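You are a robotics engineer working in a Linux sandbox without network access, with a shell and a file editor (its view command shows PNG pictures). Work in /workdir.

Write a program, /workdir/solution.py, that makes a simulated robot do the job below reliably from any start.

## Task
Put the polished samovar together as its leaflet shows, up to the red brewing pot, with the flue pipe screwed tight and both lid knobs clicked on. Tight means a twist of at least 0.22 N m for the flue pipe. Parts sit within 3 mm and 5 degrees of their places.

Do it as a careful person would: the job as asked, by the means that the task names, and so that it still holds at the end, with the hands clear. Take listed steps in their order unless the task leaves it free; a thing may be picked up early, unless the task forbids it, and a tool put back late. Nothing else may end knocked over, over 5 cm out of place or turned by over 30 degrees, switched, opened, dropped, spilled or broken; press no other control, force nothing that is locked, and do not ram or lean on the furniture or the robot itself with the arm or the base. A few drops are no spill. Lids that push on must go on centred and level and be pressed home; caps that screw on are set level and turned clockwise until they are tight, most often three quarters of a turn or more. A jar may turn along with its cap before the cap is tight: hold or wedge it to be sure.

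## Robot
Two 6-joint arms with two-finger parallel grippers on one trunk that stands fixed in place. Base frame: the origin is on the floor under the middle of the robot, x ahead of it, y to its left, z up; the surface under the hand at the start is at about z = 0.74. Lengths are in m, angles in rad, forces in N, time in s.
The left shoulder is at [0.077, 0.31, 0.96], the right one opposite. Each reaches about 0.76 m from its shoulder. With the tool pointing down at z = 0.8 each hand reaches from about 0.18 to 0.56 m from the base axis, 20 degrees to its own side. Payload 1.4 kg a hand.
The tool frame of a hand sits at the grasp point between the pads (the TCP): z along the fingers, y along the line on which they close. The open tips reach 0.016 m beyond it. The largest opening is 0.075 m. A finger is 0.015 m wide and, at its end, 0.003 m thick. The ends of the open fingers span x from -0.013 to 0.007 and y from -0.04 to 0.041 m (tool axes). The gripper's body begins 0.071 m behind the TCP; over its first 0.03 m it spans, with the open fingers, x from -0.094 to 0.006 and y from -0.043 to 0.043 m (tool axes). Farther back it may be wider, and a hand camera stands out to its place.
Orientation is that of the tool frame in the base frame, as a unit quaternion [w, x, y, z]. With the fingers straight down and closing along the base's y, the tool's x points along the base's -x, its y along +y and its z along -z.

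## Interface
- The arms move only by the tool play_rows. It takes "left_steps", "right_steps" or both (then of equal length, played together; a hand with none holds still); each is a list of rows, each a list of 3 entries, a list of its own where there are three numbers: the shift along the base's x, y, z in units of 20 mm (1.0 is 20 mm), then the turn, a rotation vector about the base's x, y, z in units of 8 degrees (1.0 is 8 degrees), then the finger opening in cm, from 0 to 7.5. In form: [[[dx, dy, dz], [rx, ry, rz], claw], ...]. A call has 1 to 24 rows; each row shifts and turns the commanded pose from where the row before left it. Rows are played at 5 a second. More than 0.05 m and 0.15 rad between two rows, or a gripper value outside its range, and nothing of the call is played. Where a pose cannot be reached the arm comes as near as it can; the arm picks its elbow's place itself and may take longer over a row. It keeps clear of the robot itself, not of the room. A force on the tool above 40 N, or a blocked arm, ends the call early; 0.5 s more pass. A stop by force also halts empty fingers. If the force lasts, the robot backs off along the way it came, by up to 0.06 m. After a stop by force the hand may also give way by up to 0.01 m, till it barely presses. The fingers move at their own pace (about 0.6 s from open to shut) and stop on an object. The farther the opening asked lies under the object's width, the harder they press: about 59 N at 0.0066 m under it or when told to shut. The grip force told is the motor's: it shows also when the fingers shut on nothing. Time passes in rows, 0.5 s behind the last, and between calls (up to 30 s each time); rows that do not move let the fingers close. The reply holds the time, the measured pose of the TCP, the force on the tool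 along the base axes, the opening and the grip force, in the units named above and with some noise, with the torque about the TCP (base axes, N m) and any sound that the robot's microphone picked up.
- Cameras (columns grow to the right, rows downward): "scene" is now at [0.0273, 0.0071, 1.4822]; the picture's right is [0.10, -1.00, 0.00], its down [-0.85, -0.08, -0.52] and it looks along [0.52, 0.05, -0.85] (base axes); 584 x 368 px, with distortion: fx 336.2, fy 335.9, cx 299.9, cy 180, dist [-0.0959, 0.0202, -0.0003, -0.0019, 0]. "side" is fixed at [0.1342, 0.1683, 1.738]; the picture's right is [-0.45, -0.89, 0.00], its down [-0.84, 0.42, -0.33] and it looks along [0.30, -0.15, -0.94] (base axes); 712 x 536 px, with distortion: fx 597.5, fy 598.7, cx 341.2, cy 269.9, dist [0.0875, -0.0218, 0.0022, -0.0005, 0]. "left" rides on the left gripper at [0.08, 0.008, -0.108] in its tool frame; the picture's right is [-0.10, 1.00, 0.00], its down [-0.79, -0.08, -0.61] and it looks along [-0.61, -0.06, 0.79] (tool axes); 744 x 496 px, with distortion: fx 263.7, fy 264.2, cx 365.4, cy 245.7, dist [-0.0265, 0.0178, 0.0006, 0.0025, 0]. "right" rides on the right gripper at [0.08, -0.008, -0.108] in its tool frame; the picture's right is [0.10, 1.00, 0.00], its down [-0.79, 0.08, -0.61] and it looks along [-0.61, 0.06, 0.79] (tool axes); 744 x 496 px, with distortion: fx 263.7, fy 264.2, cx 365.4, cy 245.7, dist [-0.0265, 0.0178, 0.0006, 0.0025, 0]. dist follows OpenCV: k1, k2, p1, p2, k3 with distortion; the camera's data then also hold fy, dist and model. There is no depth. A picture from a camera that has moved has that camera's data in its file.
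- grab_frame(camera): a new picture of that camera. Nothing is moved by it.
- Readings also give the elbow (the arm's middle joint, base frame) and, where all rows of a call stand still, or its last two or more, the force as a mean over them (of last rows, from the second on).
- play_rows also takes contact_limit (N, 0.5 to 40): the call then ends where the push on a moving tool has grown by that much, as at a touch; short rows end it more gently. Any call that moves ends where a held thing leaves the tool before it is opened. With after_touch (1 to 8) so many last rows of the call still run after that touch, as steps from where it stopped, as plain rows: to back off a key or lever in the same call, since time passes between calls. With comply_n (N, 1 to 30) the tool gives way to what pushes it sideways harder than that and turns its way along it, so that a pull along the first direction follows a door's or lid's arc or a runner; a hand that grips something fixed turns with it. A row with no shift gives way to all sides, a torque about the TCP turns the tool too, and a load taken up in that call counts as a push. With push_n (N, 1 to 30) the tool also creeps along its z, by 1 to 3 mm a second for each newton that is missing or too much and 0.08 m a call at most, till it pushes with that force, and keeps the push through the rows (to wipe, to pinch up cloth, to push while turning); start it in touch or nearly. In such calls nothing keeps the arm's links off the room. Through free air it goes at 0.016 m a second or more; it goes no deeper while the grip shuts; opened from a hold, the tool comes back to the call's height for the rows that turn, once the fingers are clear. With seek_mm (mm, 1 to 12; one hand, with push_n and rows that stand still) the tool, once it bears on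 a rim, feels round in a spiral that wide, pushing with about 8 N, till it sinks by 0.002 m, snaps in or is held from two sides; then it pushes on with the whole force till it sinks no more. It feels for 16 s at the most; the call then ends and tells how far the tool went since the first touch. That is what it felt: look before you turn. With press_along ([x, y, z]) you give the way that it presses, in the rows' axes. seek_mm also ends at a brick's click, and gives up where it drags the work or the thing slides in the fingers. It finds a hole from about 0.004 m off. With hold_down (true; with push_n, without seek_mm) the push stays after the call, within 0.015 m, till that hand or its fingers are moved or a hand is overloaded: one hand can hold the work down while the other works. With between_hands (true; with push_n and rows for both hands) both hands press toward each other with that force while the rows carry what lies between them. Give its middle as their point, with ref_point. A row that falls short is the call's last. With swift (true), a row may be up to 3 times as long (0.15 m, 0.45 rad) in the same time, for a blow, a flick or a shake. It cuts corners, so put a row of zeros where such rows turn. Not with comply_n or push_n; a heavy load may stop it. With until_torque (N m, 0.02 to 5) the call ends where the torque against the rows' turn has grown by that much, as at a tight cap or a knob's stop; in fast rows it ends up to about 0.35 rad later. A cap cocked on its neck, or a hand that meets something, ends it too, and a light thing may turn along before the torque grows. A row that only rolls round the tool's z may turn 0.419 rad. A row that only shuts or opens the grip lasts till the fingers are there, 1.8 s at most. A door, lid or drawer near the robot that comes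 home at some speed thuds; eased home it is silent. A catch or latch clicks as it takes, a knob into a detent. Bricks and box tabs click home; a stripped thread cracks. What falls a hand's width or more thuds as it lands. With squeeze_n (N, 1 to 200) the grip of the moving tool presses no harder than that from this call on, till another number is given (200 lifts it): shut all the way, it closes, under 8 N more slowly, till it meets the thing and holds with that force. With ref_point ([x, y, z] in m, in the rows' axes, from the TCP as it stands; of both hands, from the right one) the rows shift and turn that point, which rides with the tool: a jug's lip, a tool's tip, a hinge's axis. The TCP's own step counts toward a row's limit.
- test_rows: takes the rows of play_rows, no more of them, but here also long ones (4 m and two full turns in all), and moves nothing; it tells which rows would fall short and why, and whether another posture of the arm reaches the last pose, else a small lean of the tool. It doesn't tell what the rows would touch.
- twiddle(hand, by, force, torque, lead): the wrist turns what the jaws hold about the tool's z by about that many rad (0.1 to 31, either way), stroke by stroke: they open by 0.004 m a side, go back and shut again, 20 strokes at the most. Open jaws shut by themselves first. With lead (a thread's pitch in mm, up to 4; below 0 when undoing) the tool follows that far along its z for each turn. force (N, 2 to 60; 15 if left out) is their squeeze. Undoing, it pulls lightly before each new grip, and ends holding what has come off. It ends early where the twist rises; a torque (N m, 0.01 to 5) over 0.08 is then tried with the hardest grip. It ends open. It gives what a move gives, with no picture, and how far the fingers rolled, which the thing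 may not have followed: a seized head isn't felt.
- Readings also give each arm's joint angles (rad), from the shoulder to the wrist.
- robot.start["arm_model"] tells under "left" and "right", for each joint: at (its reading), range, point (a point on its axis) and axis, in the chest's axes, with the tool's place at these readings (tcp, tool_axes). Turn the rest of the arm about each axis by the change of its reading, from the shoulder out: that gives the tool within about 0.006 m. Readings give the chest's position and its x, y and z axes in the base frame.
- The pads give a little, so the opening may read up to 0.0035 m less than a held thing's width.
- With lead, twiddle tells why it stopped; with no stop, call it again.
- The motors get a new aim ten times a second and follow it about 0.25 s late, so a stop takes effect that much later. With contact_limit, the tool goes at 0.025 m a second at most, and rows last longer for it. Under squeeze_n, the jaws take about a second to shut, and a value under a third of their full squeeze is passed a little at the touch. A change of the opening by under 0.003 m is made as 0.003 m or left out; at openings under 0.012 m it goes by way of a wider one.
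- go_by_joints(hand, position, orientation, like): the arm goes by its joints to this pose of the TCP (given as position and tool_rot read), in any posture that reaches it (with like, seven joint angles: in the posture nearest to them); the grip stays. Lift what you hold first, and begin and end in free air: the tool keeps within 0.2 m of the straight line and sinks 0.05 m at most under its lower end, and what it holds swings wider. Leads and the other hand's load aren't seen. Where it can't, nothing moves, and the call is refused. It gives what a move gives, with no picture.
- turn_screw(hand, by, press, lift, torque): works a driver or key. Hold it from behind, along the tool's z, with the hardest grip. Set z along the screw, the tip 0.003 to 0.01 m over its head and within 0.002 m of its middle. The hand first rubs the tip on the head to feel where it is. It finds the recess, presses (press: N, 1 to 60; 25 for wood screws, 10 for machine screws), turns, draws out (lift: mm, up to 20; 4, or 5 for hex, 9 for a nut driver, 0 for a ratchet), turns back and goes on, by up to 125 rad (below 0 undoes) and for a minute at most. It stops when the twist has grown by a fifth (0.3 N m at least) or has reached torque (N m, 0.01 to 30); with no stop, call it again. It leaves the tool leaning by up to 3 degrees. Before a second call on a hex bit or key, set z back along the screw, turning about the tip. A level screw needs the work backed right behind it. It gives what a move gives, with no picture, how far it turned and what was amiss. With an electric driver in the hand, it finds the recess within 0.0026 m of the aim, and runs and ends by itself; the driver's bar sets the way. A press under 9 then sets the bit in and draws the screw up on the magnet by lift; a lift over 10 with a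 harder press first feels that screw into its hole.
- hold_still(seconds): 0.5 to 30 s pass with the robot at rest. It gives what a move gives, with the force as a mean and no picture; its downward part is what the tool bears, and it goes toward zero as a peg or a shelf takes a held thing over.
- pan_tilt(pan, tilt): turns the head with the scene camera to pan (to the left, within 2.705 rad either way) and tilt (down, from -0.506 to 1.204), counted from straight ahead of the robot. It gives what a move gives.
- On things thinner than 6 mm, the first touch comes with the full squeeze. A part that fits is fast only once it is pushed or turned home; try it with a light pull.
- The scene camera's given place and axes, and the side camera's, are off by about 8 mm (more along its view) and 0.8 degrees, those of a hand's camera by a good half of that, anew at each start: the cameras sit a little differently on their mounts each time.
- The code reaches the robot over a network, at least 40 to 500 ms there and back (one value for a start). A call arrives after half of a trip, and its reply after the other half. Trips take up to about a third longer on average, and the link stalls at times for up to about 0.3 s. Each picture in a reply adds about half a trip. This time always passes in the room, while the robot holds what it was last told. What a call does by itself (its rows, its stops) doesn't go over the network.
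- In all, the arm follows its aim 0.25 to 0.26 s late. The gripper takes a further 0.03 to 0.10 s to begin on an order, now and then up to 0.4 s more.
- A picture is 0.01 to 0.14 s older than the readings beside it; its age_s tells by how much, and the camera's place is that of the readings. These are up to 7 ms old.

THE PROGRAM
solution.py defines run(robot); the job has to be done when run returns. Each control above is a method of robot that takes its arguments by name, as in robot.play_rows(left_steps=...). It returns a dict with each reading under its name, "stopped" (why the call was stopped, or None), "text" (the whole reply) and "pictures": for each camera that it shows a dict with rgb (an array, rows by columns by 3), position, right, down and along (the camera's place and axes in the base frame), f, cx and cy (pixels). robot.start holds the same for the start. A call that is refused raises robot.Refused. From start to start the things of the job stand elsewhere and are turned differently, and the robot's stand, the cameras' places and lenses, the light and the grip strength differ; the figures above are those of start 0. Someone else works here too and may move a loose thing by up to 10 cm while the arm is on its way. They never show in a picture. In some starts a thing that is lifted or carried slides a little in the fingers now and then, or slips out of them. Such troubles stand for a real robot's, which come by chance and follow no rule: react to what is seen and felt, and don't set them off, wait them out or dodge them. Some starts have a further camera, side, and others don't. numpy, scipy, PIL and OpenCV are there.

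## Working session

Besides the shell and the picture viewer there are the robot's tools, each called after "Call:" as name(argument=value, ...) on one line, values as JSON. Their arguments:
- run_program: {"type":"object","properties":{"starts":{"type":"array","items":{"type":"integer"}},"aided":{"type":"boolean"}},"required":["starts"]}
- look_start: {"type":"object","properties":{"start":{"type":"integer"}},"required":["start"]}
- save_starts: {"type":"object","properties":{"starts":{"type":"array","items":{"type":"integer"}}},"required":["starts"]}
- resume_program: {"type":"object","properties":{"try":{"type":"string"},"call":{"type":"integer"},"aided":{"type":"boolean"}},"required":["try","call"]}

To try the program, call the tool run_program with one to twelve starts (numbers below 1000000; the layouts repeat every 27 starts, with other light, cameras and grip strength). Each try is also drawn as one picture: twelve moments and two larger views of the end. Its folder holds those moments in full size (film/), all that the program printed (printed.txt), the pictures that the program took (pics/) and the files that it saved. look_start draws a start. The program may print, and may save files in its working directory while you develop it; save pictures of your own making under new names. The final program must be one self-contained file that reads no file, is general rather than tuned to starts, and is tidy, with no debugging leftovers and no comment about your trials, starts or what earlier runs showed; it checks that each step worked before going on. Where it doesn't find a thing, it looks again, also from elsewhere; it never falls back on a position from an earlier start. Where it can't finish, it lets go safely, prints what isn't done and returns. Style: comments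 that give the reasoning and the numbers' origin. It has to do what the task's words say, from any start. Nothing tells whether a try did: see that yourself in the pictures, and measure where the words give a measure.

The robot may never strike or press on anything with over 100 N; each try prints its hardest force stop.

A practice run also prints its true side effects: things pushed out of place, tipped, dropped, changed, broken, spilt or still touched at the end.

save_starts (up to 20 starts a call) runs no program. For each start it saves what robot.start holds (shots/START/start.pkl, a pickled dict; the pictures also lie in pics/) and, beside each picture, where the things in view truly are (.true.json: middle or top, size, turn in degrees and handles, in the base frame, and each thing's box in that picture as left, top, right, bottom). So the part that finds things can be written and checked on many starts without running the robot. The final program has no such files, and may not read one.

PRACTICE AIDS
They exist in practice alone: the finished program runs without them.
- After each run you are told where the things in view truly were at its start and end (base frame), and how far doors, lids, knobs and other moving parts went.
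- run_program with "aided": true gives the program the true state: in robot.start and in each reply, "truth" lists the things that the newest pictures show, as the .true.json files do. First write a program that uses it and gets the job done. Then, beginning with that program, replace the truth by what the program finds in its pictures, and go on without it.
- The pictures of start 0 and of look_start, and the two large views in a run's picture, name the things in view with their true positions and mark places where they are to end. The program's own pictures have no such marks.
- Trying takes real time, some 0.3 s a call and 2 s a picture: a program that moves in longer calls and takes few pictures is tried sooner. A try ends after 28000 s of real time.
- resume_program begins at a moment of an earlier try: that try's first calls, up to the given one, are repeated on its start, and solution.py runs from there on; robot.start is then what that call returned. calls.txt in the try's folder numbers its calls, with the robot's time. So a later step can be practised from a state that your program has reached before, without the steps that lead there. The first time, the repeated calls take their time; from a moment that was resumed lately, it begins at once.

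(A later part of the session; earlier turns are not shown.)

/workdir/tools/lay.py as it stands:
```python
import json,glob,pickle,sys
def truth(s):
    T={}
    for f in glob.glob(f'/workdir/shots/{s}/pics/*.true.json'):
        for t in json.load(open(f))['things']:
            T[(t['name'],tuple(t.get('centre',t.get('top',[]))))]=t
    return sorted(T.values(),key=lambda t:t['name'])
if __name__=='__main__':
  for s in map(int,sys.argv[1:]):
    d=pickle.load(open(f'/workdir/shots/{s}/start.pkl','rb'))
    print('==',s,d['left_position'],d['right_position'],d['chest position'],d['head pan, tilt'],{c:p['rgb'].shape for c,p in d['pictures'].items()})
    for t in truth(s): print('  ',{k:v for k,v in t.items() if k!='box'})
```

View /workdir/tmp/m0.png

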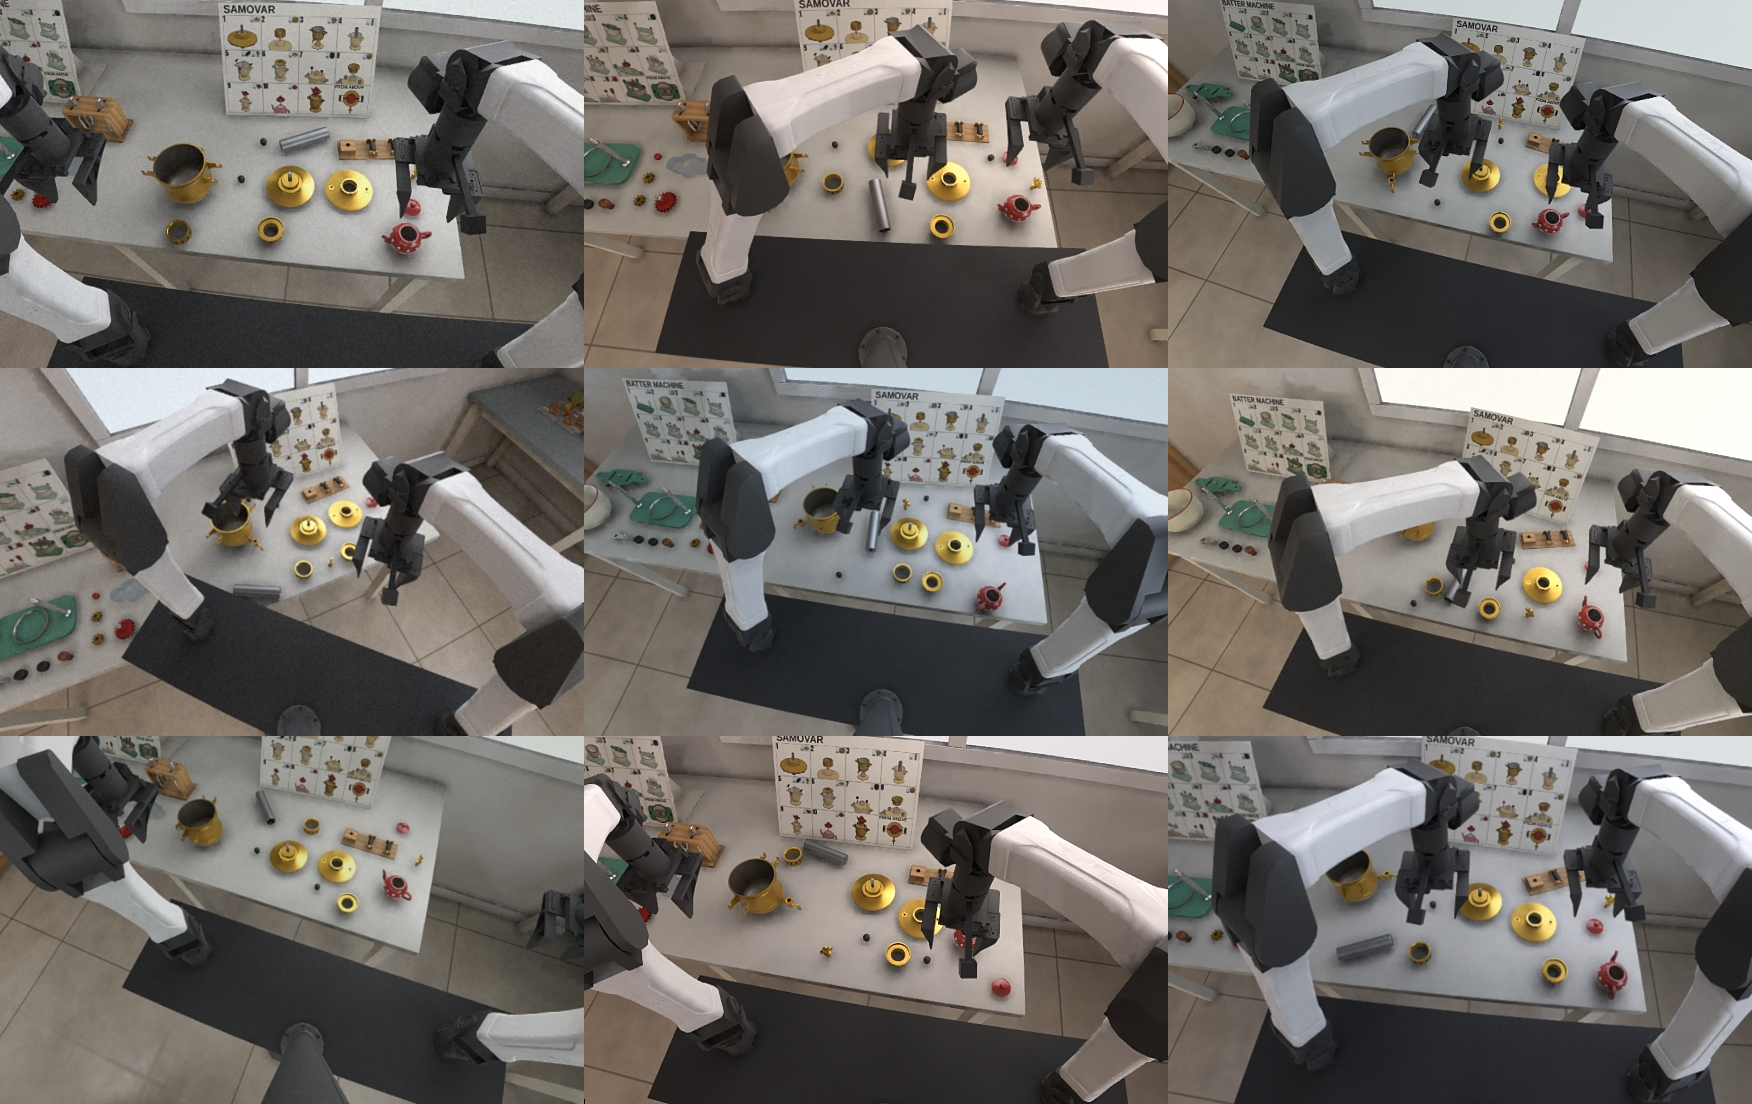

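View /workdir/tmp/m1.png

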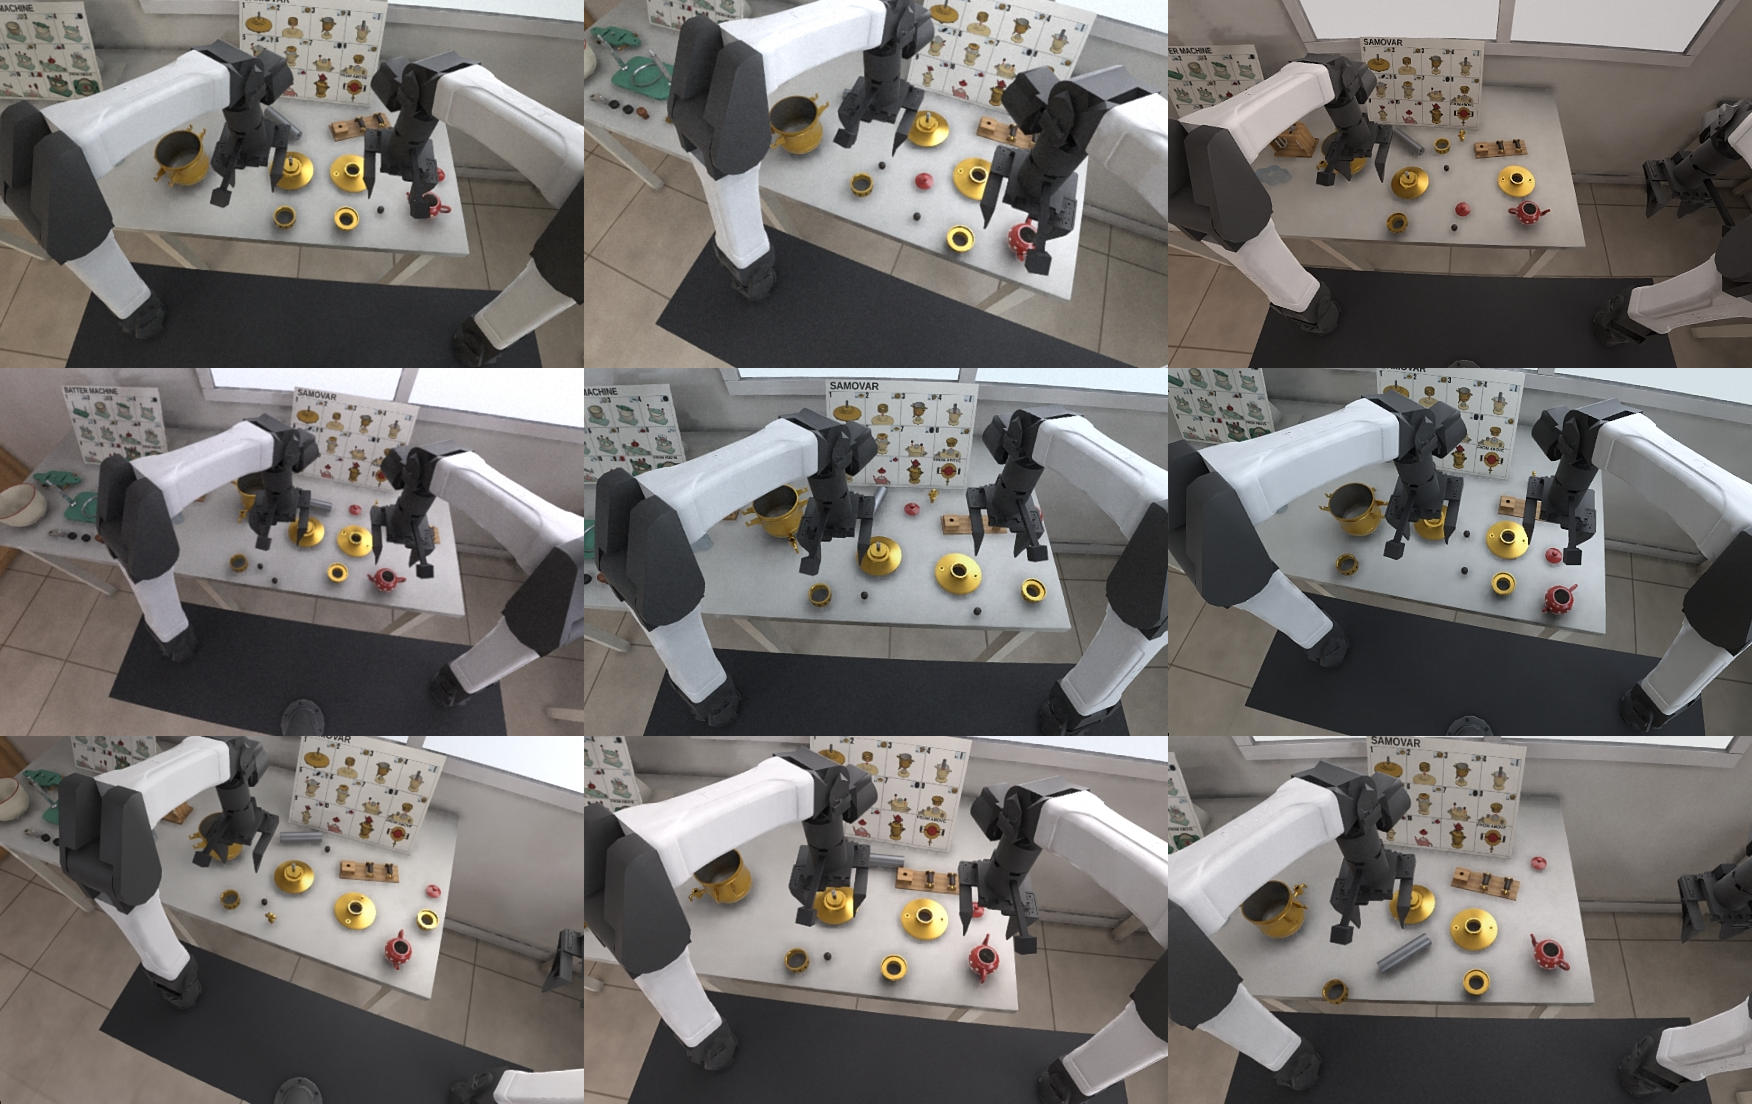

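View /workdir/tmp/m2.png

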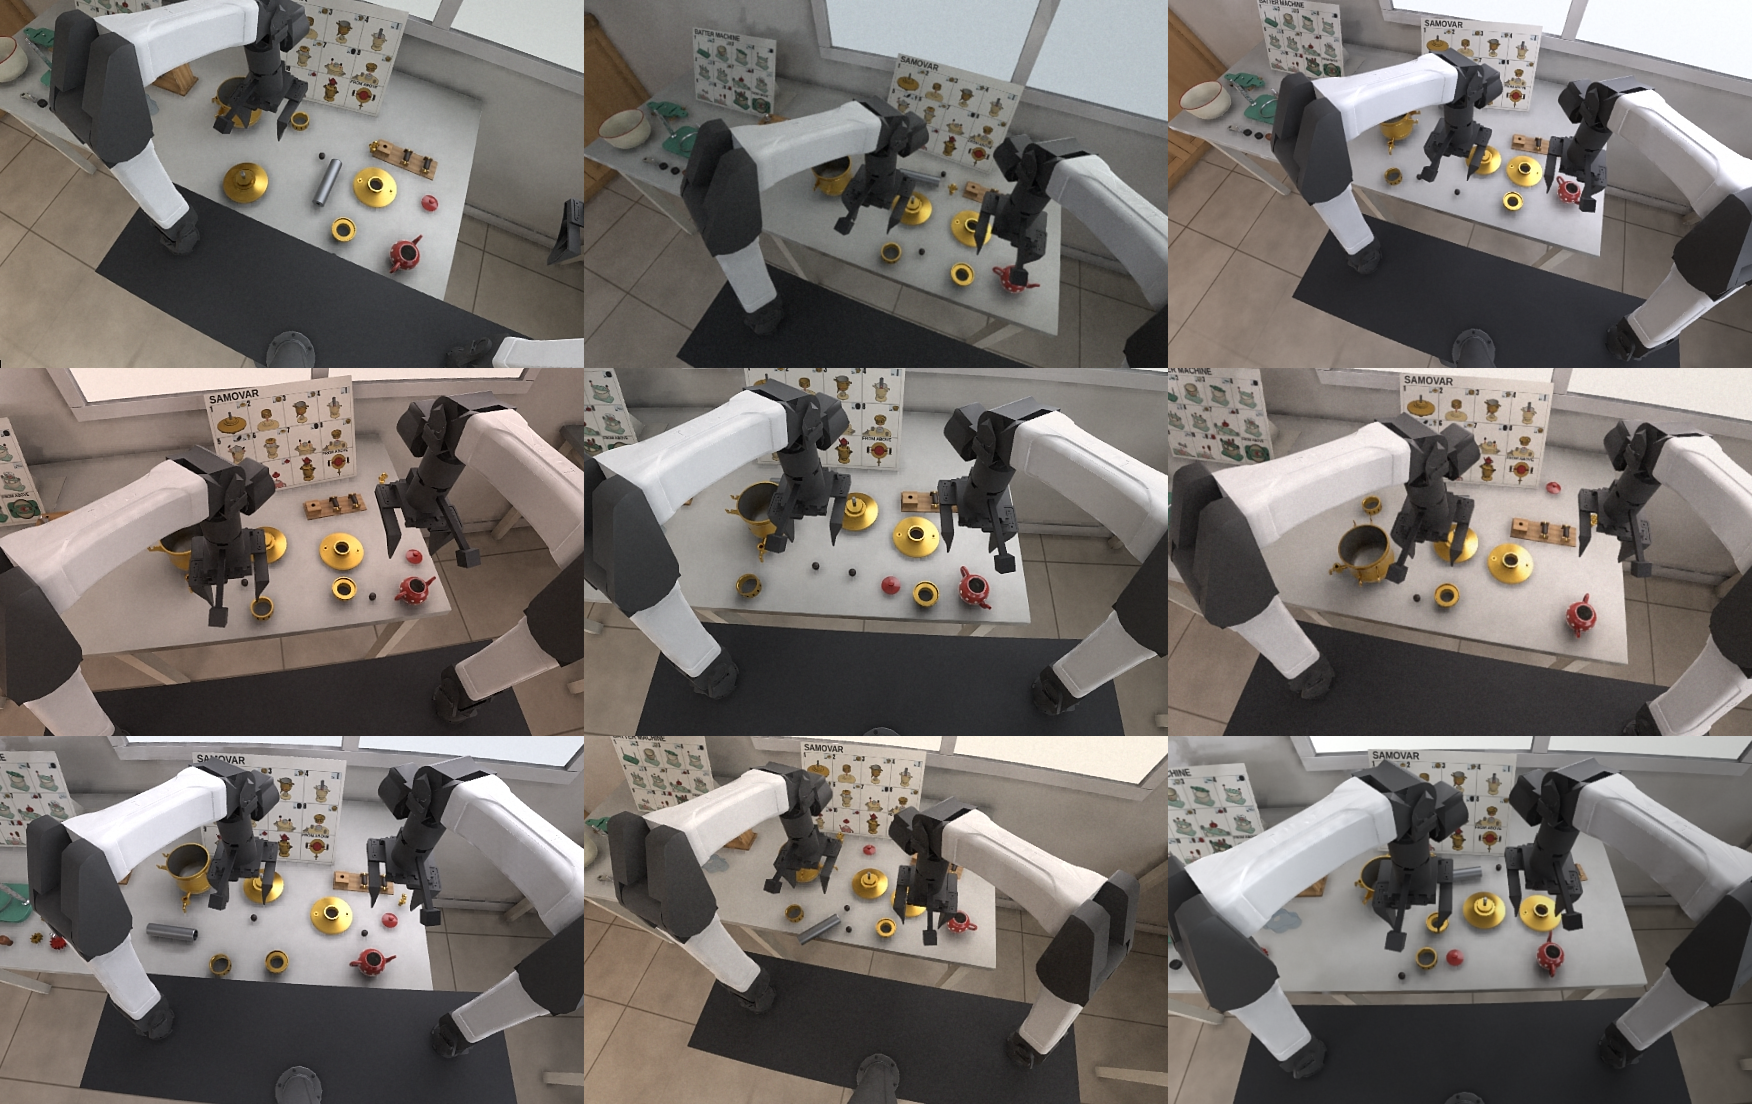

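```bash
cd /workdir; python -c "
import cv2,numpy as np
im=cv2.imread('shots/0/pics/000_side.png')
cv2.imwrite('tmp/a.png',cv2.resize(im[0:450,20:540],None,fx=3,fy=3,interpolation=cv2.INTER_CUBIC))
"
python - <<'E'
import sys; sys.path.insert(0,'/workdir/tools')
from lay import *
import numpy as np
from collections import defaultdict
D=defaultdict(list)
for s in range(27):
    T=truth(s)
    if s<13: 
        T={(t['name'],tuple(t['centre'])):t for t in T+truth(s+27) if 'centre' in t}.values()
    for t in T: 
        if 'centre' in t: D[t['name']].append(t['centre']+[t['yaw']]+t['size'])
        else: print(t)
for k,v in D.items():
    v=np.array(v); print(k,len(v),v.min(0),v.max(0))
for s in range(40):
    d=pickle.load(open(f'/workdir/shots/{s}/start.pkl','rb'))
    print(s,{c:(p['rgb'].shape[:2],p['f']) for c,p in d['pictures'].items()}, d['pictures']['scene']['position'], d['pictures'].get('side',{}).get('position'))
E
```

```text
brewing pot lid 27 [ 2.83e-01 -3.87e-01  7.54e-01 -1.79e+02  4.60e-02  4.60e-02  2.90e-02] [7.23e-01 1.69e-01 7.54e-01 1.61e+02 4.60e-02 4.60e-02 2.90e-02]
flue pipe 27 [ 2.21e-01  6.00e-03  7.57e-01 -1.66e+02  3.40e-02  3.40e-02  1.36e-01] [6.67e-01 3.73e-01 7.57e-01 1.68e+02 3.40e-02 3.40e-02 1.36e-01]
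gear cover 4 [ 4.25e-01  6.20e-01  7.54e-01 -9.00e+01  1.24e-01  6.90e-02  2.80e-02] [ 4.75e-01  7.70e-01  7.54e-01 -9.00e+01  1.24e-01  6.90e-02  2.80e-02]
large gear 4 [ 3.15e-01  6.55e-01  7.64e-01 -9.00e+01  5.90e-02  5.80e-02  4.90e-02] [ 3.65e-01  8.05e-01  7.64e-01 -9.00e+01  5.90e-02  5.80e-02  4.90e-02]
lid knob 55 [ 1.82e-01 -2.85e-01  7.49e-01 -1.77e+02  1.80e-02  1.80e-02  1.90e-02] [6.64e-01 4.29e-01 7.49e-01 1.77e+02 1.80e-02 1.80e-02 1.90e-02]
paddle beater 3 [ 5.55e-01  5.50e-01  8.09e-01 -9.00e+01  2.20e-02  4.00e-02  1.15e-01] [ 6.05e-01  6.50e-01  8.09e-01 -9.00e+01  2.20e-02  4.00e-02  1.15e-01]
red brewing pot 27 [ 2.50e-01 -3.82e-01  7.69e-01 -1.56e+02  1.21e-01  7.20e-02  5.80e-02] [ 5.89e-01 -1.16e-01  7.69e-01  1.75e+02  1.21e-01  7.20e-02  5.80e-02]
samovar crown 27 [ 2.31e-01 -3.50e-01  7.54e-01 -1.49e+02  6.10e-02  6.10e-02  2.90e-02] [4.86e-01 2.08e-01 7.54e-01 1.79e+02 6.10e-02 6.10e-02 2.90e-02]
samovar foot 27 [ 2.71e-01 -6.40e-02  7.76e-01 -1.77e+02  1.20e-01  1.20e-01  7.20e-02] [5.88e-01 2.83e-01 7.76e-01 1.66e+02 1.20e-01 1.20e-01 7.20e-02]
samovar handle 54 [ 5.09e-01 -3.59e-01  7.57e-01 -1.04e+02  1.70e-02  5.40e-02  1.70e-02] [ 7.29e-01  1.86e-01  7.57e-01 -4.00e+01  1.70e-02  5.40e-02  1.70e-02]
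samovar lid 28 [ 3.65e-01 -2.26e-01  7.53e-01 -1.15e+02  1.20e-01  1.20e-01  2.60e-02] [5.99e-01 8.20e-02 7.53e-01 1.69e+02 1.20e-01 1.20e-01 2.60e-02]
samovar urn 27 [ 3.34e-01  2.05e-01  7.96e-01 -1.74e+02  1.82e-01  1.74e-01  1.12e-01] [5.61e-01 5.39e-01 7.96e-01 1.78e+02 1.82e-01 1.74e-01 1.12e-01]
tap key 27 [ 2.96e-01 -3.94e-01  7.67e-01 -1.78e+02  3.10e-02  1.70e-02  5.50e-02] [7.13e-01 2.81e-01 7.67e-01 1.80e+02 3.10e-02 1.70e-02 5.50e-02]
vent ring 27 [ 2.25e-01 -5.00e-03  7.52e-01 -1.74e+02  5.40e-02  5.40e-02  2.40e-02] [6.21e-01 3.94e-01 7.52e-01 1.52e+02 5.40e-02 5.40e-02 2.40e-02]
polishing holder 25 [ 5.11e-01 -2.99e-01  7.53e-01 -1.04e+02  1.84e-01  6.40e-02  2.60e-02] [ 6.83e-01  1.86e-01  7.53e-01 -4.00e+01  1.84e-01  6.40e-02  2.60e-02]
samovar leaflet 2 [  0.675   0.131   0.873 -92.      0.42    0.193   0.265] [  0.707   0.245   0.873 -82.      0.42    0.193   0.265]
0 {'scene': ((368, 584), 336.2), 'right': ((496, 744), 263.7), 'left': ((496, 744), 263.7), 'side': ((536, 712), 597.5)} [0.0273 0.0071 1.4822] [0.1342 0.1683 1.738 ]
1 {'scene': ((368, 584), 299.4), 'right': ((496, 744), 263.7), 'left': ((496, 744), 263.7), 'side': ((536, 712), 604.1)} [0.0195 0.0034 1.475 ] [ 0.6985 -0.1725  1.7797]
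2 {'scene': ((368, 584), 274.6), 'right': ((496, 744), 263.7), 'left': ((496, 744), 263.7), 'side': ((536, 712), 638.1)} [0.0233 0.0162 1.4798] [ 0.637  -0.0592  1.7766]
3 {'scene': ((368, 584), 259.4), 'right': ((496, 744), 263.7), 'left': ((496, 744), 263.7), 'side': ((536, 712), 734.4)} [0.021  0.0266 1.4807] [0.3752 0.0346 1.7929]
4 {'scene': ((368, 584), 265.9), 'right': ((496, 744), 263.7), 'left': ((496, 744), 263.7), 'side': ((536, 712), 508.5)} [0.0203 0.0112 1.4763] [0.6543 0.231  1.7528]
5 {'scene': ((368, 584), 264.9), 'right': ((496, 744), 263.7), 'left': ((496, 744), 263.7), 'side': ((536, 712), 641.3)} [0.0259 0.017  1.4825] [0.2525 0.1266 1.8073]
6 {'scene': ((368, 584), 262.8), 'right': ((496, 744), 263.7), 'left': ((496, 744), 263.7), 'side': ((536, 712), 575.9)} [0.0103 0.0199 1.4704] [0.3341 0.1485 1.9223]
7 {'scene': ((368, 584), 322.3), 'right': ((496, 744), 263.7), 'left': ((496, 744), 263.7), 'side': ((536, 712), 734.4)} [0.0242 0.0115 1.4798] [0.095  0.4536 2.1234]
8 {'scene': ((368, 584), 318.3), 'right': ((496, 744), 263.7), 'left': ((496, 744), 263.7), 'side': ((536, 712), 626.8)} [0.0247 0.0066 1.4797] [0.6979 0.0443 1.8082]
9 {'scene': ((368, 584), 316.8), 'right': ((496, 744), 263.7), 'left': ((496, 744), 263.7), 'side': ((536, 712), 593.7)} [0.0262 0.0057 1.4811] [0.5539 0.0176 1.8227]
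10 {'scene': ((368, 584), 342.6), 'right': ((496, 744), 263.7), 'left': ((496, 744), 263.7), 'side': ((536, 712), 551.1)} [0.0207 0.0264 1.4804] [0.7362 0.345  1.7422]
11 {'scene': ((368, 584), 261.9), 'right': ((496, 744), 263.7), 'left': ((496, 744), 263.7), 'side': ((536, 712), 642.9)} [2.7800e-02 1.1000e-03 1.4824e+00] [ 0.2324 -0.0661  1.8833]
12 {'scene': ((368, 584), 258.4), 'right': ((496, 744), 263.7), 'left': ((496, 744), 263.7), 'side': ((536, 712), 677.7)} [0.0238 0.011  1.4793] [ 0.2572 -0.0609  1.7616]
13 {'scene': ((368, 584), 323.4), 'right': ((496, 744), 263.7), 'left': ((496, 744), 263.7), 'side': ((536, 712), 734.4)} [0.0287 0.0032 1.4835] [ 0.2758 -0.1485  2.1792]
14 {'scene': ((368, 584), 296.7), 'right': ((496, 744), 263.7), 'left': ((496, 744), 263.7), 'side': ((536, 712), 706.9)} [0.0221 0.0132 1.4782] [0.6858 0.0438 1.7566]
15 {'scene': ((368, 584), 296.6), 'right': ((496, 744), 263.7), 'left': ((496, 744), 263.7), 'side': ((536, 712), 646.2)} [0.0182 0.0243 1.4775] [ 0.1712 -0.0255  1.9195]
16 {'scene': ((368, 584), 324.8), 'right': ((496, 744), 263.7), 'left': ((496, 744), 263.7), 'side': ((536, 712), 590.6)} [0.0243 0.0076 1.4794] [ 0.7567 -0.4019  1.5591]
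17 {'scene': ((368, 584), 332.3), 'right': ((496, 744), 263.7), 'left': ((496, 744), 263.7), 'side': ((536, 712), 680.9)} [0.0257 0.0015 1.4804] [ 0.1751 -0.1121  1.8527]
18 {'scene': ((368, 584), 294.6), 'right': ((496, 744), 263.7), 'left': ((496, 744), 263.7), 'side': ((536, 712), 671.1)} [0.0144 0.027  1.4754] [-1.1000e-03 -1.6720e-01  1.8159e+00]
19 {'scene': ((368, 584), 288.0), 'right': ((496, 744), 263.7), 'left': ((496, 744), 263.7), 'side': ((536, 712), 676.8)} [0.0294 0.029  1.4903] [0.3126 0.0332 1.7582]
20 {'scene': ((368, 584), 255.4), 'right': ((496, 744), 263.7), 'left': ((496, 744), 263.7), 'side': ((536, 712), 734.4)} [0.022  0.0212 1.4799] [0.1115 0.3911 2.0803]
21 {'scene': ((368, 584), 323.5), 'right': ((496, 744), 263.7), 'left': ((496, 744), 263.7), 'side': ((536, 712), 522.9)} [ 0.0284 -0.0093  1.4837] [ 0.5613 -0.1487  1.8214]
22 {'scene': ((368, 584), 329.6), 'right': ((496, 744), 263.7), 'left': ((496, 744), 263.7), 'side': ((536, 712), 519.0)} [0.0229 0.0034 1.4778] [0.6315 0.0658 1.772 ]
23 {'scene': ((368, 584), 320.5), 'right': ((496, 744), 263.7), 'left': ((496, 744), 263.7), 'side': ((536, 712), 652.7)} [0.0247 0.0129 1.4805] [0.7623 0.0694 1.7572]
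24 {'scene': ((368, 584), 292.7), 'right': ((496, 744), 263.7), 'left': ((496, 744), 263.7), 'side': ((536, 712), 649.4)} [0.0212 0.0048 1.4742] [0.5656 0.0848 1.7606]
25 {'scene': ((368, 584), 260.1), 'right': ((496, 744), 263.7), 'left': ((496, 744), 263.7), 'side': ((536, 712), 579.1)} [0.0203 0.0122 1.4764] [0.2932 0.0323 1.7337]
26 {'scene': ((368, 584), 300.7), 'right': ((496, 744), 263.7), 'left': ((496, 744), 263.7), 'side': ((536, 712), 526.1)} [ 0.0252 -0.002   1.48  ] [ 0.6378 -0.2211  1.7526]
27 {'scene': ((368, 584), 297.8), 'right': ((496, 744), 263.7), 'left': ((496, 744), 263.7), 'side': ((536, 712), 611.8)} [0.0227 0.016  1.4792] [0.224  0.0907 1.7723]
28 {'scene': ((368, 584), 259.8), 'right': ((496, 744), 263.7), 'left': ((496, 744), 263.7), 'side': ((536, 712), 675.9)} [0.0222 0.018  1.4793] [ 0.5936 -0.1498  1.8173]
29 {'scene': ((368, 584), 321.6), 'right': ((496, 744), 263.7), 'left': ((496, 744), 263.7), 'side': ((536, 712), 672.4)} [0.0199 0.0205 1.4778] [0.6045 0.0585 1.7955]
30 {'scene': ((368, 584), 331.7), 'right': ((496, 744), 263.7), 'left': ((496, 744), 263.7), 'side': ((536, 712), 649.2)} [0.0229 0.0226 1.4812] [ 0.5133 -0.1666  1.8023]
31 {'scene': ((368, 584), 322.7), 'right': ((496, 744), 263.7), 'left': ((496, 744), 263.7), 'side': ((536, 712), 654.3)} [ 0.023  -0.0017  1.4778] [0.6699 0.067  1.7732]
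32 {'scene': ((368, 584), 335.2), 'right': ((496, 744), 263.7), 'left': ((496, 744), 263.7), 'side': ((536, 712), 664.8)} [0.0234 0.0104 1.4789] [0.2235 0.172  1.7974]
33 {'scene': ((368, 584), 294.7), 'right': ((496, 744), 263.7), 'left': ((496, 744), 263.7), 'side': ((536, 712), 662.6)} [0.0303 0.013  1.4832] [0.6872 0.1996 1.9044]
34 {'scene': ((368, 584), 283.8), 'right': ((496, 744), 263.7), 'left': ((496, 744), 263.7), 'side': ((536, 712), 734.4)} [0.0197 0.0204 1.4776] [-0.1261  0.1322  2.1037]
35 {'scene': ((368, 584), 265.5), 'right': ((496, 744), 263.7), 'left': ((496, 744), 263.7), 'side': ((536, 712), 554.2)} [0.0238 0.0084 1.479 ] [0.2774 0.2844 1.7991]
36 {'scene': ((368, 584), 342.3), 'right': ((496, 744), 263.7), 'left': ((496, 744), 263.7), 'side': ((536, 712), 620.0)} [0.0256 0.0104 1.481 ] [0.3078 0.111  1.8066]
37 {'scene': ((368, 584), 265.1), 'right': ((496, 744), 263.7), 'left': ((496, 744), 263.7), 'side': ((536, 712), 603.1)} [0.0309 0.0179 1.4881] [ 0.108  -0.0746  1.8282]
38 {'scene': ((368, 584), 274.5), 'right': ((496, 744), 263.7), 'left': ((496, 744), 263.7), 'side': ((536, 712), 625.5)} [ 0.0254 -0.0027  1.4801] [ 0.2181 -0.1663  1.8621]
39 {'scene': ((368, 584), 296.8), 'right': ((496, 744), 263.7), 'left': ((496, 744), 263.7), 'side': ((536, 712), 616.8)} [ 0.0265 -0.0023  1.4811] [0.3085 0.2843 1.7326]
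```

View /workdir/tmp/a.png

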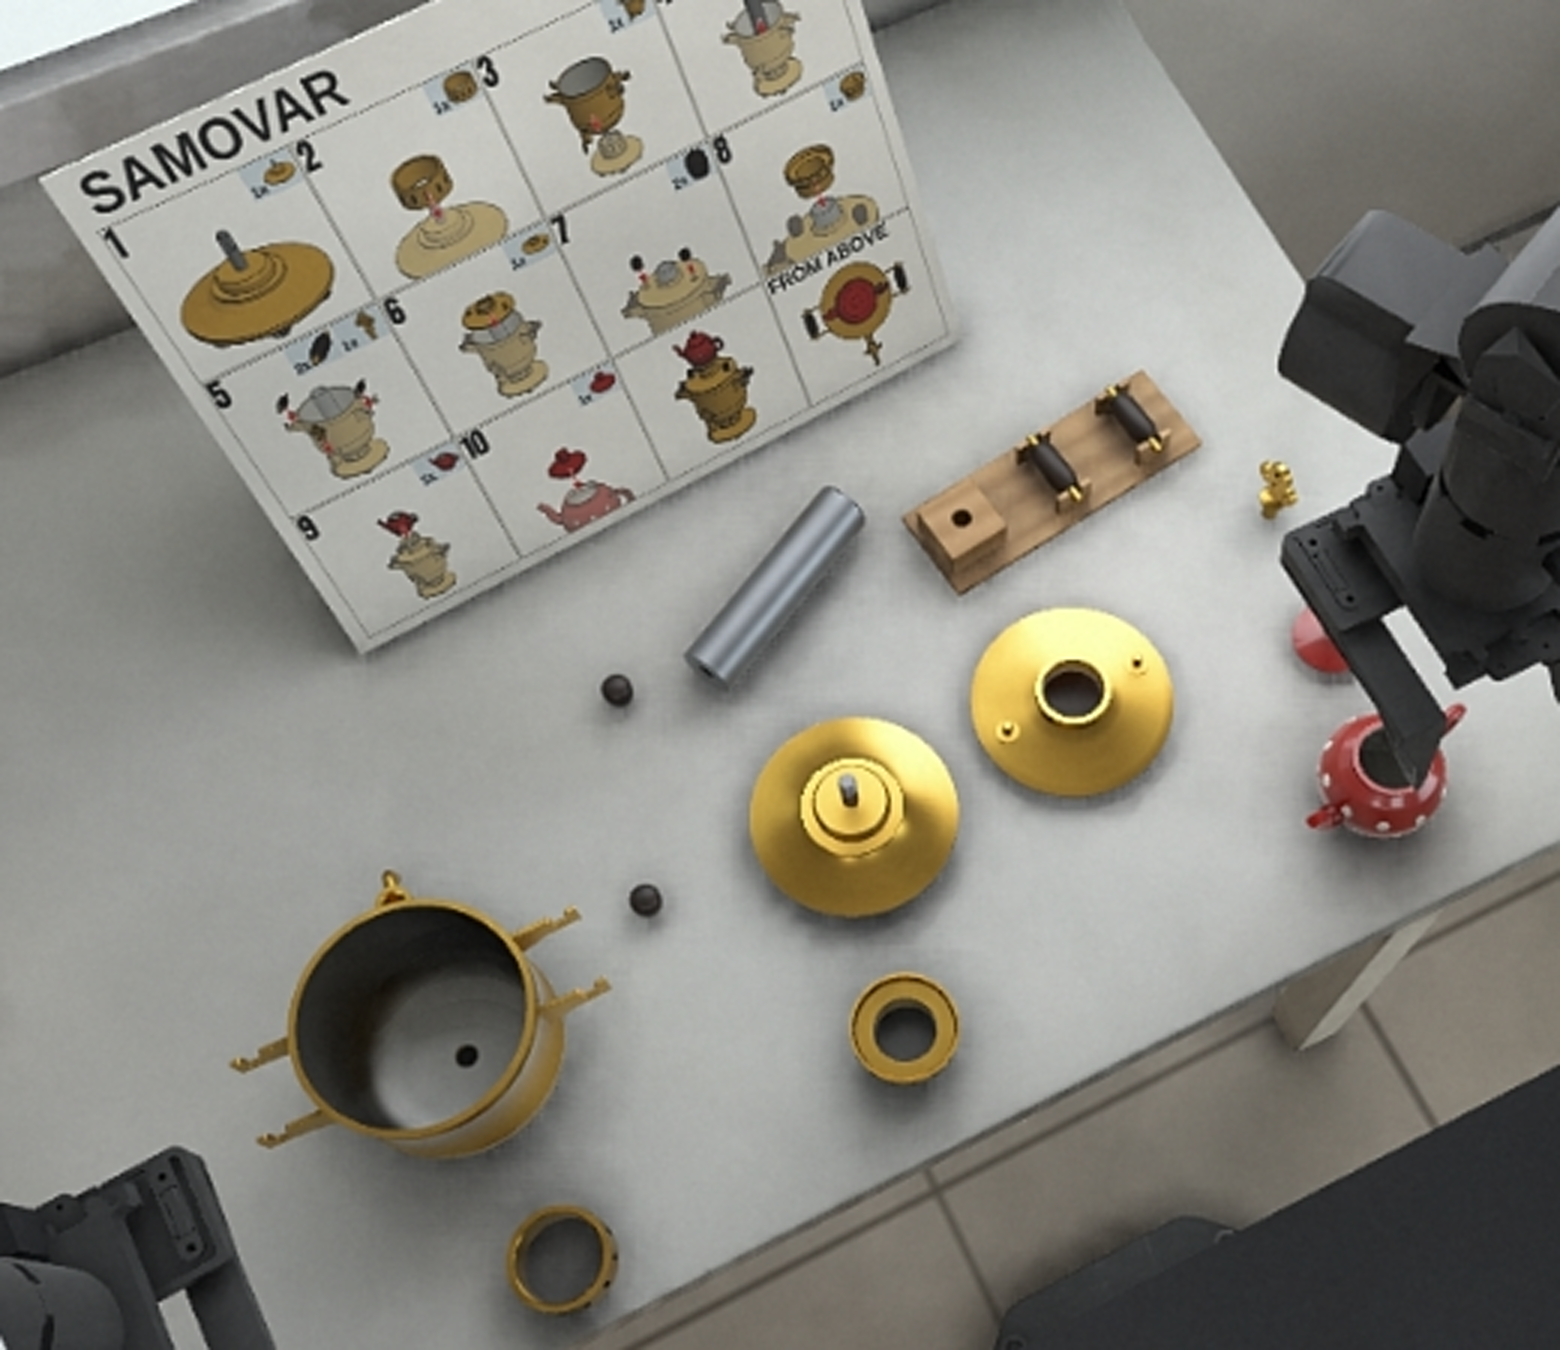

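```bash
cd /workdir; cat > tmp/k.py <<'E'
import pickle,numpy as np
from scipy.spatial.transform import Rotation as Rot
np.set_printoptions(precision=4,suppress=True,linewidth=160)
def poe(m,q):
    T=np.eye(4); pts=[];ax=[]
    for i in range(7):
        a=np.array(m['axis'][i]);p=np.array(m['point'][i])
        pts.append(T[:3,:3]@p+T[:3,3]);ax.append(T[:3,:3]@a)
        if i==2: continue
        R=Rot.from_rotvec(a/np.linalg.norm(a)*(q[i]-m['at'][i])).as_matrix()
        S=np.eye(4);S[:3,:3]=R;S[:3,3]=p-R@p
        T=T@S
    return np.array(pts),np.array(ax),T[:3,:3]@m['tcp']+T[:3,3],T[:3,:3]@np.array(m['tool_axes']).T
for h in ['left','right']:
    L=[poe(pickle.load(open(f'shots/{s}/start.pkl','rb'))['arm_model'][h],[0,0,0,0,0,np.pi/2,0]) for s in range(40)]
    for k in range(4):
        A=np.array([l[k] for l in L]); print(h,k,'\n',A.mean(0).round(5).tolist(),A.std(0).max())
E
python tmp/k.py
```

```text
left 0 
 [[0.06, 0.3, -0.0409], [0.08, 0.29997, -0.0], [0.08, 0.29997, -0.0], [0.08, 0.29997, 0.26399], [0.02, 0.29998, 0.50898], [-0.01951, 0.3, 0.58299], [0.01998, 0.3, 0.61828]] 7.062071815571783e-05
left 1 
 [[0.0, 0.0, -1.0], [-1e-05, 1.00001, 0.0], [0.0, 0.0, 0.0], [-1e-05, 1.00001, -0.0], [-1e-05, 1.00001, 0.0], [-1.0, -1e-05, 3e-05], [-2e-05, 0.0, -1.00001]] 8.836440397162945e-05
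left 2 
 [0.06399, 0.30001, 0.74929] 7.035049856604191e-05
left 3 
 [[1.00001, -0.0, 2e-05], [1e-05, 1.00001, -0.0], [-3e-05, 1e-05, 1.00001]] 8.939385483483317e-05
right 0 
 [[0.06, -0.3, -0.0409], [0.07999, -0.29997, -0.0], [0.07999, -0.29997, -0.0], [0.08001, -0.29997, 0.264], [0.02001, -0.29997, 0.50899], [-0.0195, -0.30001, 0.58299], [0.02001, -0.3, 0.61829]] 7.384289363888915e-05
right 1 
 [[0.0, 0.0, 1.0], [-1e-05, 1.0, 0.0], [0.0, 0.0, 0.0], [-1e-05, 1.0, 0.0], [-1e-05, 1.0, 0.0], [1.00001, 1e-05, -1e-05], [0.0, -0.0, 1.0]] 8.401902254492447e-05
right 2 
 [0.064, -0.29999, 0.74929] 7.888775746854125e-05
right 3 
 [[1.00001, -4e-05, 0.0], [3e-05, 1.00001, -0.0], [-1e-05, 0.0, 1.0]] 9.496721857325741e-05
```

```bash
cd /workdir; mkdir -p src exp; cat > exp/base.py <<'E'
import numpy as np, time, pickle, os, sys
import cv2
from scipy.spatial.transform import Rotation as Rot
np.set_printoptions(precision=4,suppress=True,linewidth=170)
def rx(a): c,s=np.cos(a),np.sin(a); return np.array([[1,0,0],[0,c,-s],[0,s,c]])
def ry(a): c,s=np.cos(a),np.sin(a); return np.array([[c,0,s],[0,1,0],[-s,0,c]])
def rz(a): c,s=np.cos(a),np.sin(a); return np.array([[c,-s,0],[s,c,0],[0,0,1]])
def rotv(v): return cv2.Rodrigues(np.asarray(v,float))[0]
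def vrot(R): return Rot.from_matrix(R).as_rotvec()
def quat2R(q): return Rot.from_quat([q[1],q[2],q[3],q[0]]).as_matrix()
def R2quat(R): q=Rot.from_matrix(R).as_quat(); return [q[3],q[0],q[1],q[2]]
def pose(R,p): T=np.eye(4); T[:3,:3]=R; T[:3,3]=p; return T
def inv(T): return pose(T[:3,:3].T,-T[:3,:3].T@T[:3,3])
DEG=np.pi/180
BASE={'left':np.array([.06,.3,.96]),'right':np.array([.06,-.3,.96])}
LO={'left':np.array([-3.019,-1.536,.035,-1.536,-1.536,-2.059]),'right':np.array([-2.583,-1.536,.035,-1.536,-1.536,-2.059])}
HI={'left':np.array([2.583,2.059,3.054,1.536,1.536,2.059]),'right':np.array([3.019,2.059,3.054,1.536,1.536,2.059])}
def q_of(h,j):
    s=-1 if h=='left' else 1
    return np.array([s*j[0],j[1],j[3],j[4],s*(j[5]-np.pi/2),s*j[6]])
def fk(h,q):
    R=rz(q[0]);p=BASE[h]+R@[.02,0,0]
    R=R@ry(q[1]);p=p+R@[0,0,.264]
    R=R@ry(q[2]);p=p+R@[-.06,0,.245]
    R=R@ry(q[3]);p=p+R@[0,0,.074]
    R=R@rx(q[4])@rz(q[5]);p=p+R@[.044,0,.1663]
    return pose(R,p)
def ik(h,T):
    R=T[:3,:3];W=T[:3,3]-R@[.044,0,.1663]-BASE[h]
    q1=np.arctan2(W[1],W[0]);M=rz(-q1)@R
    q5=-np.arcsin(np.clip(M[1,2],-1,1));q6=np.arctan2(M[1,0],M[1,1]);ph=np.arctan2(M[0,2],M[2,2])
    if ph<-1: ph+=2*np.pi
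    a=np.hypot(W[0],W[1])-.02-.074*np.sin(ph);b=W[2]-.074*np.cos(ph)
    L1=.264;L2=np.hypot(.06,.245);c=(a*a+b*b-L1*L1-L2*L2)/(2*L1*L2)
    if abs(c)>1: return None
    e=np.arccos(c);q2=np.arctan2(a,b)-np.arctan2(L2*np.sin(e),L1+L2*c);q3=e+np.arctan2(.06,.245)
    return np.array([q1,q2,q3,ph-q2-q3,q5,q6])
def margin(h,q):
    if q is None: return -9
    return min((q-LO[h]).min(),(HI[h]-q).min(),q[2]-.45)
DOWN=np.diag([-1.,1,-1])
class Bot:
    def __init__(s,robot):
        s.r=robot;s.last=robot.start;s.log=[];s.keep('start',{},robot.start)
        s.cmd={h:s.T(h) for h in BASE};s.claw={h:7.5 for h in BASE}
    def keep(s,name,kw,r):
        s.log.append((name,kw,r))
        if 'left_position' in r: s.last=r
    def call(s,name,**kw):
        r=getattr(s.r,name)(**kw);s.keep(name,kw,r);return r
    def T(s,h,r=None):
        r=r or s.last;return pose(quat2R(r[h+'_tool_rot']),r[h+'_position'])
    def q(s,h): return q_of(h,s.last[h+'_joint angles'])
    def play(s,h,Ts,**kw):
        for i in range(0,len(Ts),24):
            rows=[]
            for T in Ts[i:i+24]:
                c=s.cmd[h]
                rows.append([((T[:3,3]-c[:3,3])/.02).tolist(),(vrot(T[:3,:3]@c[:3,:3].T)/(8*DEG)).tolist(),s.claw[h]]);s.cmd[h]=T
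            r=s.call('play_rows',**{h+'_steps':rows},**kw)
            r['cmd']={k:v.copy() for k,v in s.cmd.items()}
            if r['stopped']: print('STOP',r['stopped']);break
        return r
    def line(s,h,T,step=.03,rstep=.12,still=0,**kw):
        c=s.cmd[h];d=T[:3,3]-c[:3,3];w=vrot(T[:3,:3]@c[:3,:3].T)
        n=int(max(1,np.ceil(np.linalg.norm(d)/step),np.ceil(np.linalg.norm(w)/rstep)))
        return s.play(h,[pose(rotv(w*k/n)@c[:3,:3],c[:3,3]+d*k/n) for k in range(1,n+1)]+[T]*still,**kw)
    def err(s,h):
        T=s.T(h);c=s.cmd[h];return (T[:3,3]-c[:3,3])*1e3,vrot(T[:3,:3]@c[:3,:3].T)/DEG
    def save(s): pickle.dump(s.log,open('log.pkl','wb'))
E
cat exp/base.py - > solution.py <<'E'
def run(robot):
    b=Bot(robot); print(os.getcwd(),os.listdir('.'))
    def show(h,tag):
        r=b.last;print(tag,r['t'],*b.err(h),r[h+'_force'],r[h+'_moment'],list(r.get('pictures',{})))
    h='right'
    T=b.cmd[h].copy();T[:3,3]+=[.05,-.1,0]
    r=b.line(h,T);print(r['text']);print(r.keys());show(h,'a')
    for k in range(3): b.line(h,T);show(h,'still')
    for k in range(6):
        T=T.copy();T[0,3]+=.002;b.line(h,T);show(h,'x+2')
    for k in range(6):
        T=T.copy();T[0,3]-=.002;b.line(h,T);show(h,'x-2')
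    for k in range(6):
        T=T.copy();T[2,3]-=.002;b.line(h,T);show(h,'z-2')
    for k in range(6):
        T=T.copy();T[2,3]+=.002;b.line(h,T);show(h,'z+2')
    for k in range(6):
        T=T.copy();T[1,3]+=.002;b.line(h,T);show(h,'y+2')
    r=b.call('grab_frame',camera='right');print(r['text'],r.keys())
    r=b.call('pan_tilt',pan=0.1,tilt=.9);print(r['text'],r.keys())
    r=b.call('hold_still',seconds=1);print(r['text'],r.keys())
    r=b.call('test_rows',right_steps=[[[10,0,0],[0,0,0],7.5]]*3);print(r['text'],r.keys())
    b.save()
E
```

```text
(no output)
```

Call:
run_program(starts=[0], aided=true)

```text
start 0: the program ran to its end; ended at 46 s after 38 calls; force stops 0; side effects: none; picture: runs/004_start0/film.png
truly, at the start (base frame, m): samovar foot middle [0.468, 0.079, 0.776], turned -87.0 degrees; vent ring middle [0.314, 0.321, 0.752], turned -174.0 degrees; samovar urn middle [0.468, 0.327, 0.796], turned 89.0 degrees; tap key middle [0.534, -0.236, 0.767], turned -174.0 degrees; samovar handle middle [0.614, -0.128, 0.757], turned -82.0 degrees; samovar handle middle [0.622, -0.187, 0.757], turned -82.0 degrees; samovar lid middle [0.477, -0.068, 0.753], turned -88.0 degrees; samovar crown middle [0.341, 0.108, 0.754], turned 119.0 degrees; red brewing pot middle [0.349, -0.198, 0.769], turned -78.0 degrees; brewing pot lid middle [0.443, -0.225, 0.754], turned -106.0 degrees; flue pipe middle [0.618, 0.058, 0.757], turned -62.0 degrees; lid knob middle [0.603, 0.169, 0.749], turned 15.0 degrees; lid knob middle [0.476, 0.206, 0.749], turned -122.0 degrees; large gear middle [0.365, 0.705, 0.764], turned -90.0 degrees; gear cover middle [0.475, 0.67, 0.754], turned -90.0 degrees; paddle beater middle [0.605, 0.6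, 0.809], turned -90.0 degrees
truly, at the end (base frame, m): samovar foot middle [0.468, 0.079, 0.776], turned -87.0 degrees; vent ring middle [0.314, 0.321, 0.752], turned -174.0 degrees; samovar urn middle [0.468, 0.327, 0.796], turned 89.0 degrees; tap key middle [0.534, -0.236, 0.767], turned -174.0 degrees; samovar handle middle [0.614, -0.128, 0.757], turned -82.0 degrees; samovar handle middle [0.622, -0.187, 0.757], turned -82.0 degrees; samovar lid middle [0.477, -0.068, 0.753], turned -88.0 degrees; samovar crown middle [0.341, 0.108, 0.754], turned 119.0 degrees; red brewing pot middle [0.349, -0.198, 0.769], turned -78.0 degrees; brewing pot lid middle [0.443, -0.225, 0.754], turned -106.0 degrees; flue pipe middle [0.618, 0.058, 0.757], turned -62.0 degrees; lid knob middle [0.603, 0.169, 0.749], turned 15.0 degrees; lid knob middle [0.476, 0.206, 0.749], turned -122.0 degrees; large gear middle [0.365, 0.705, 0.764], turned -90.0 degrees; gear cover middle [0.475, 0.67, 0.754], turned -90.0 degrees; polishing holder middle [0.614, -0.127, 0.753], turned -82.0 degrees
01]
left_grip_width: 0.0749
left_gripper_force: 0.0
left_joint angles: [-0.524, 0.086, 0.0, 1.789, 1.264, 1.578, -0.52]
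left_elbow: [0.097, 0.321, 1.2231]
right_position: [0.3442, -0.2498, 0.992]
right_tool_rot: [0.002, -0.001, 1.0, 0.005]
right_force: [-0.6, -1.0, -1.0]
right_moment: [-0.02, -0.05, 0.02]
right_grip_width: 0.0749
right_gripper_force: 0.1
right_joint angles: [0.148, 0.227, 0.0, 1.525, 1.386, 1.564, 0.147]
right_elbow: [0.138, -0.2881, 1.2169]
chest position: [-0.0001, -0.0, 0.9599]
chest axes: [[1.0, 0.0, 0.0], [0.0, 1.0, 0.0], [0.0, 0.0, 1.0]]
head pan, tilt: [0.101, 0.902] dict_keys(['stopped', 'text', 't', 'left_position', 'left_tool_rot', 'left_force', 'left_moment', 'left_grip_width', 'left_gripper_force', 'left_joint angles', 'left_elbow', 'right_position', 'right_tool_rot', 'right_force', 'right_moment', 'right_grip_width', 'right_gripper_force', 'right_joint angles', 'right_elbow', 'chest position', 'chest axes', 'head pan, tilt', 'truth', 'pictures'])
t: 45.8
left_position: [0.2707, 0.4485, 0.9668]
left_tool_rot: [0.0, -0.002, 1.0, 0.004]
left_force: [0.4, -0.5, 0.5]
left_mean force: [0.24, -0.15, -0.08]
left_moment: [-0.01, 0.0, 0.0]
left_grip_width: 0.0749
left_gripper_force: 0.1
left_joint angles: [-0.524, 0.086, 0.0, 1.789, 1.264, 1.578, -0.52]
left_elbow: [0.097, 0.321, 1.2231]
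right_position: [0.3443, -0.2497, 0.9921]
right_tool_rot: [0.002, -0.001, 1.0, 0.005]
right_force: [-0.7, -0.8, -2.2]
right_mean force: [-0.28, -0.77, -1.12]
right_moment: [-0.04, -0.05, 0.01]
right_grip_width: 0.0749
right_gripper_force: 0.0
right_joint angles: [0.148, 0.225, 0.0, 1.525, 1.386, 1.564, 0.147]
right_elbow: [0.138, -0.2881, 1.2169]
chest position: [-0.0001, -0.0, 0.9599]
chest axes: [[1.0, 0.0, 0.0], [0.0, 1.0, 0.0], [0.0, 0.0, 1.0]]
head pan, tilt: [0.101, 0.902] dict_keys(['stopped', 'text', 't', 'left_position', 'left_tool_rot', 'left_force', 'left_mean force', 'left_moment', 'left_grip_width', 'left_gripper_force', 'left_joint angles', 'left_elbow', 'right_position', 'right_tool_rot', 'right_force', 'right_mean force', 'right_moment', 'right_grip_width', 'right_gripper_force', 'right_joint angles', 'right_elbow', 'chest position', 'chest axes', 'head pan, tilt', 'truth', 'pictures'])
right hand would fall short: row 1, 2, 3 (row 1: joint 4 at its end (1 is at the shoulder); short by 0.118 m and 0.0 rad; no clear posture reaches the last pose from here) dict_keys(['stopped', 'text', 'right hand would fall short', 'truth', 'pictures'])
```

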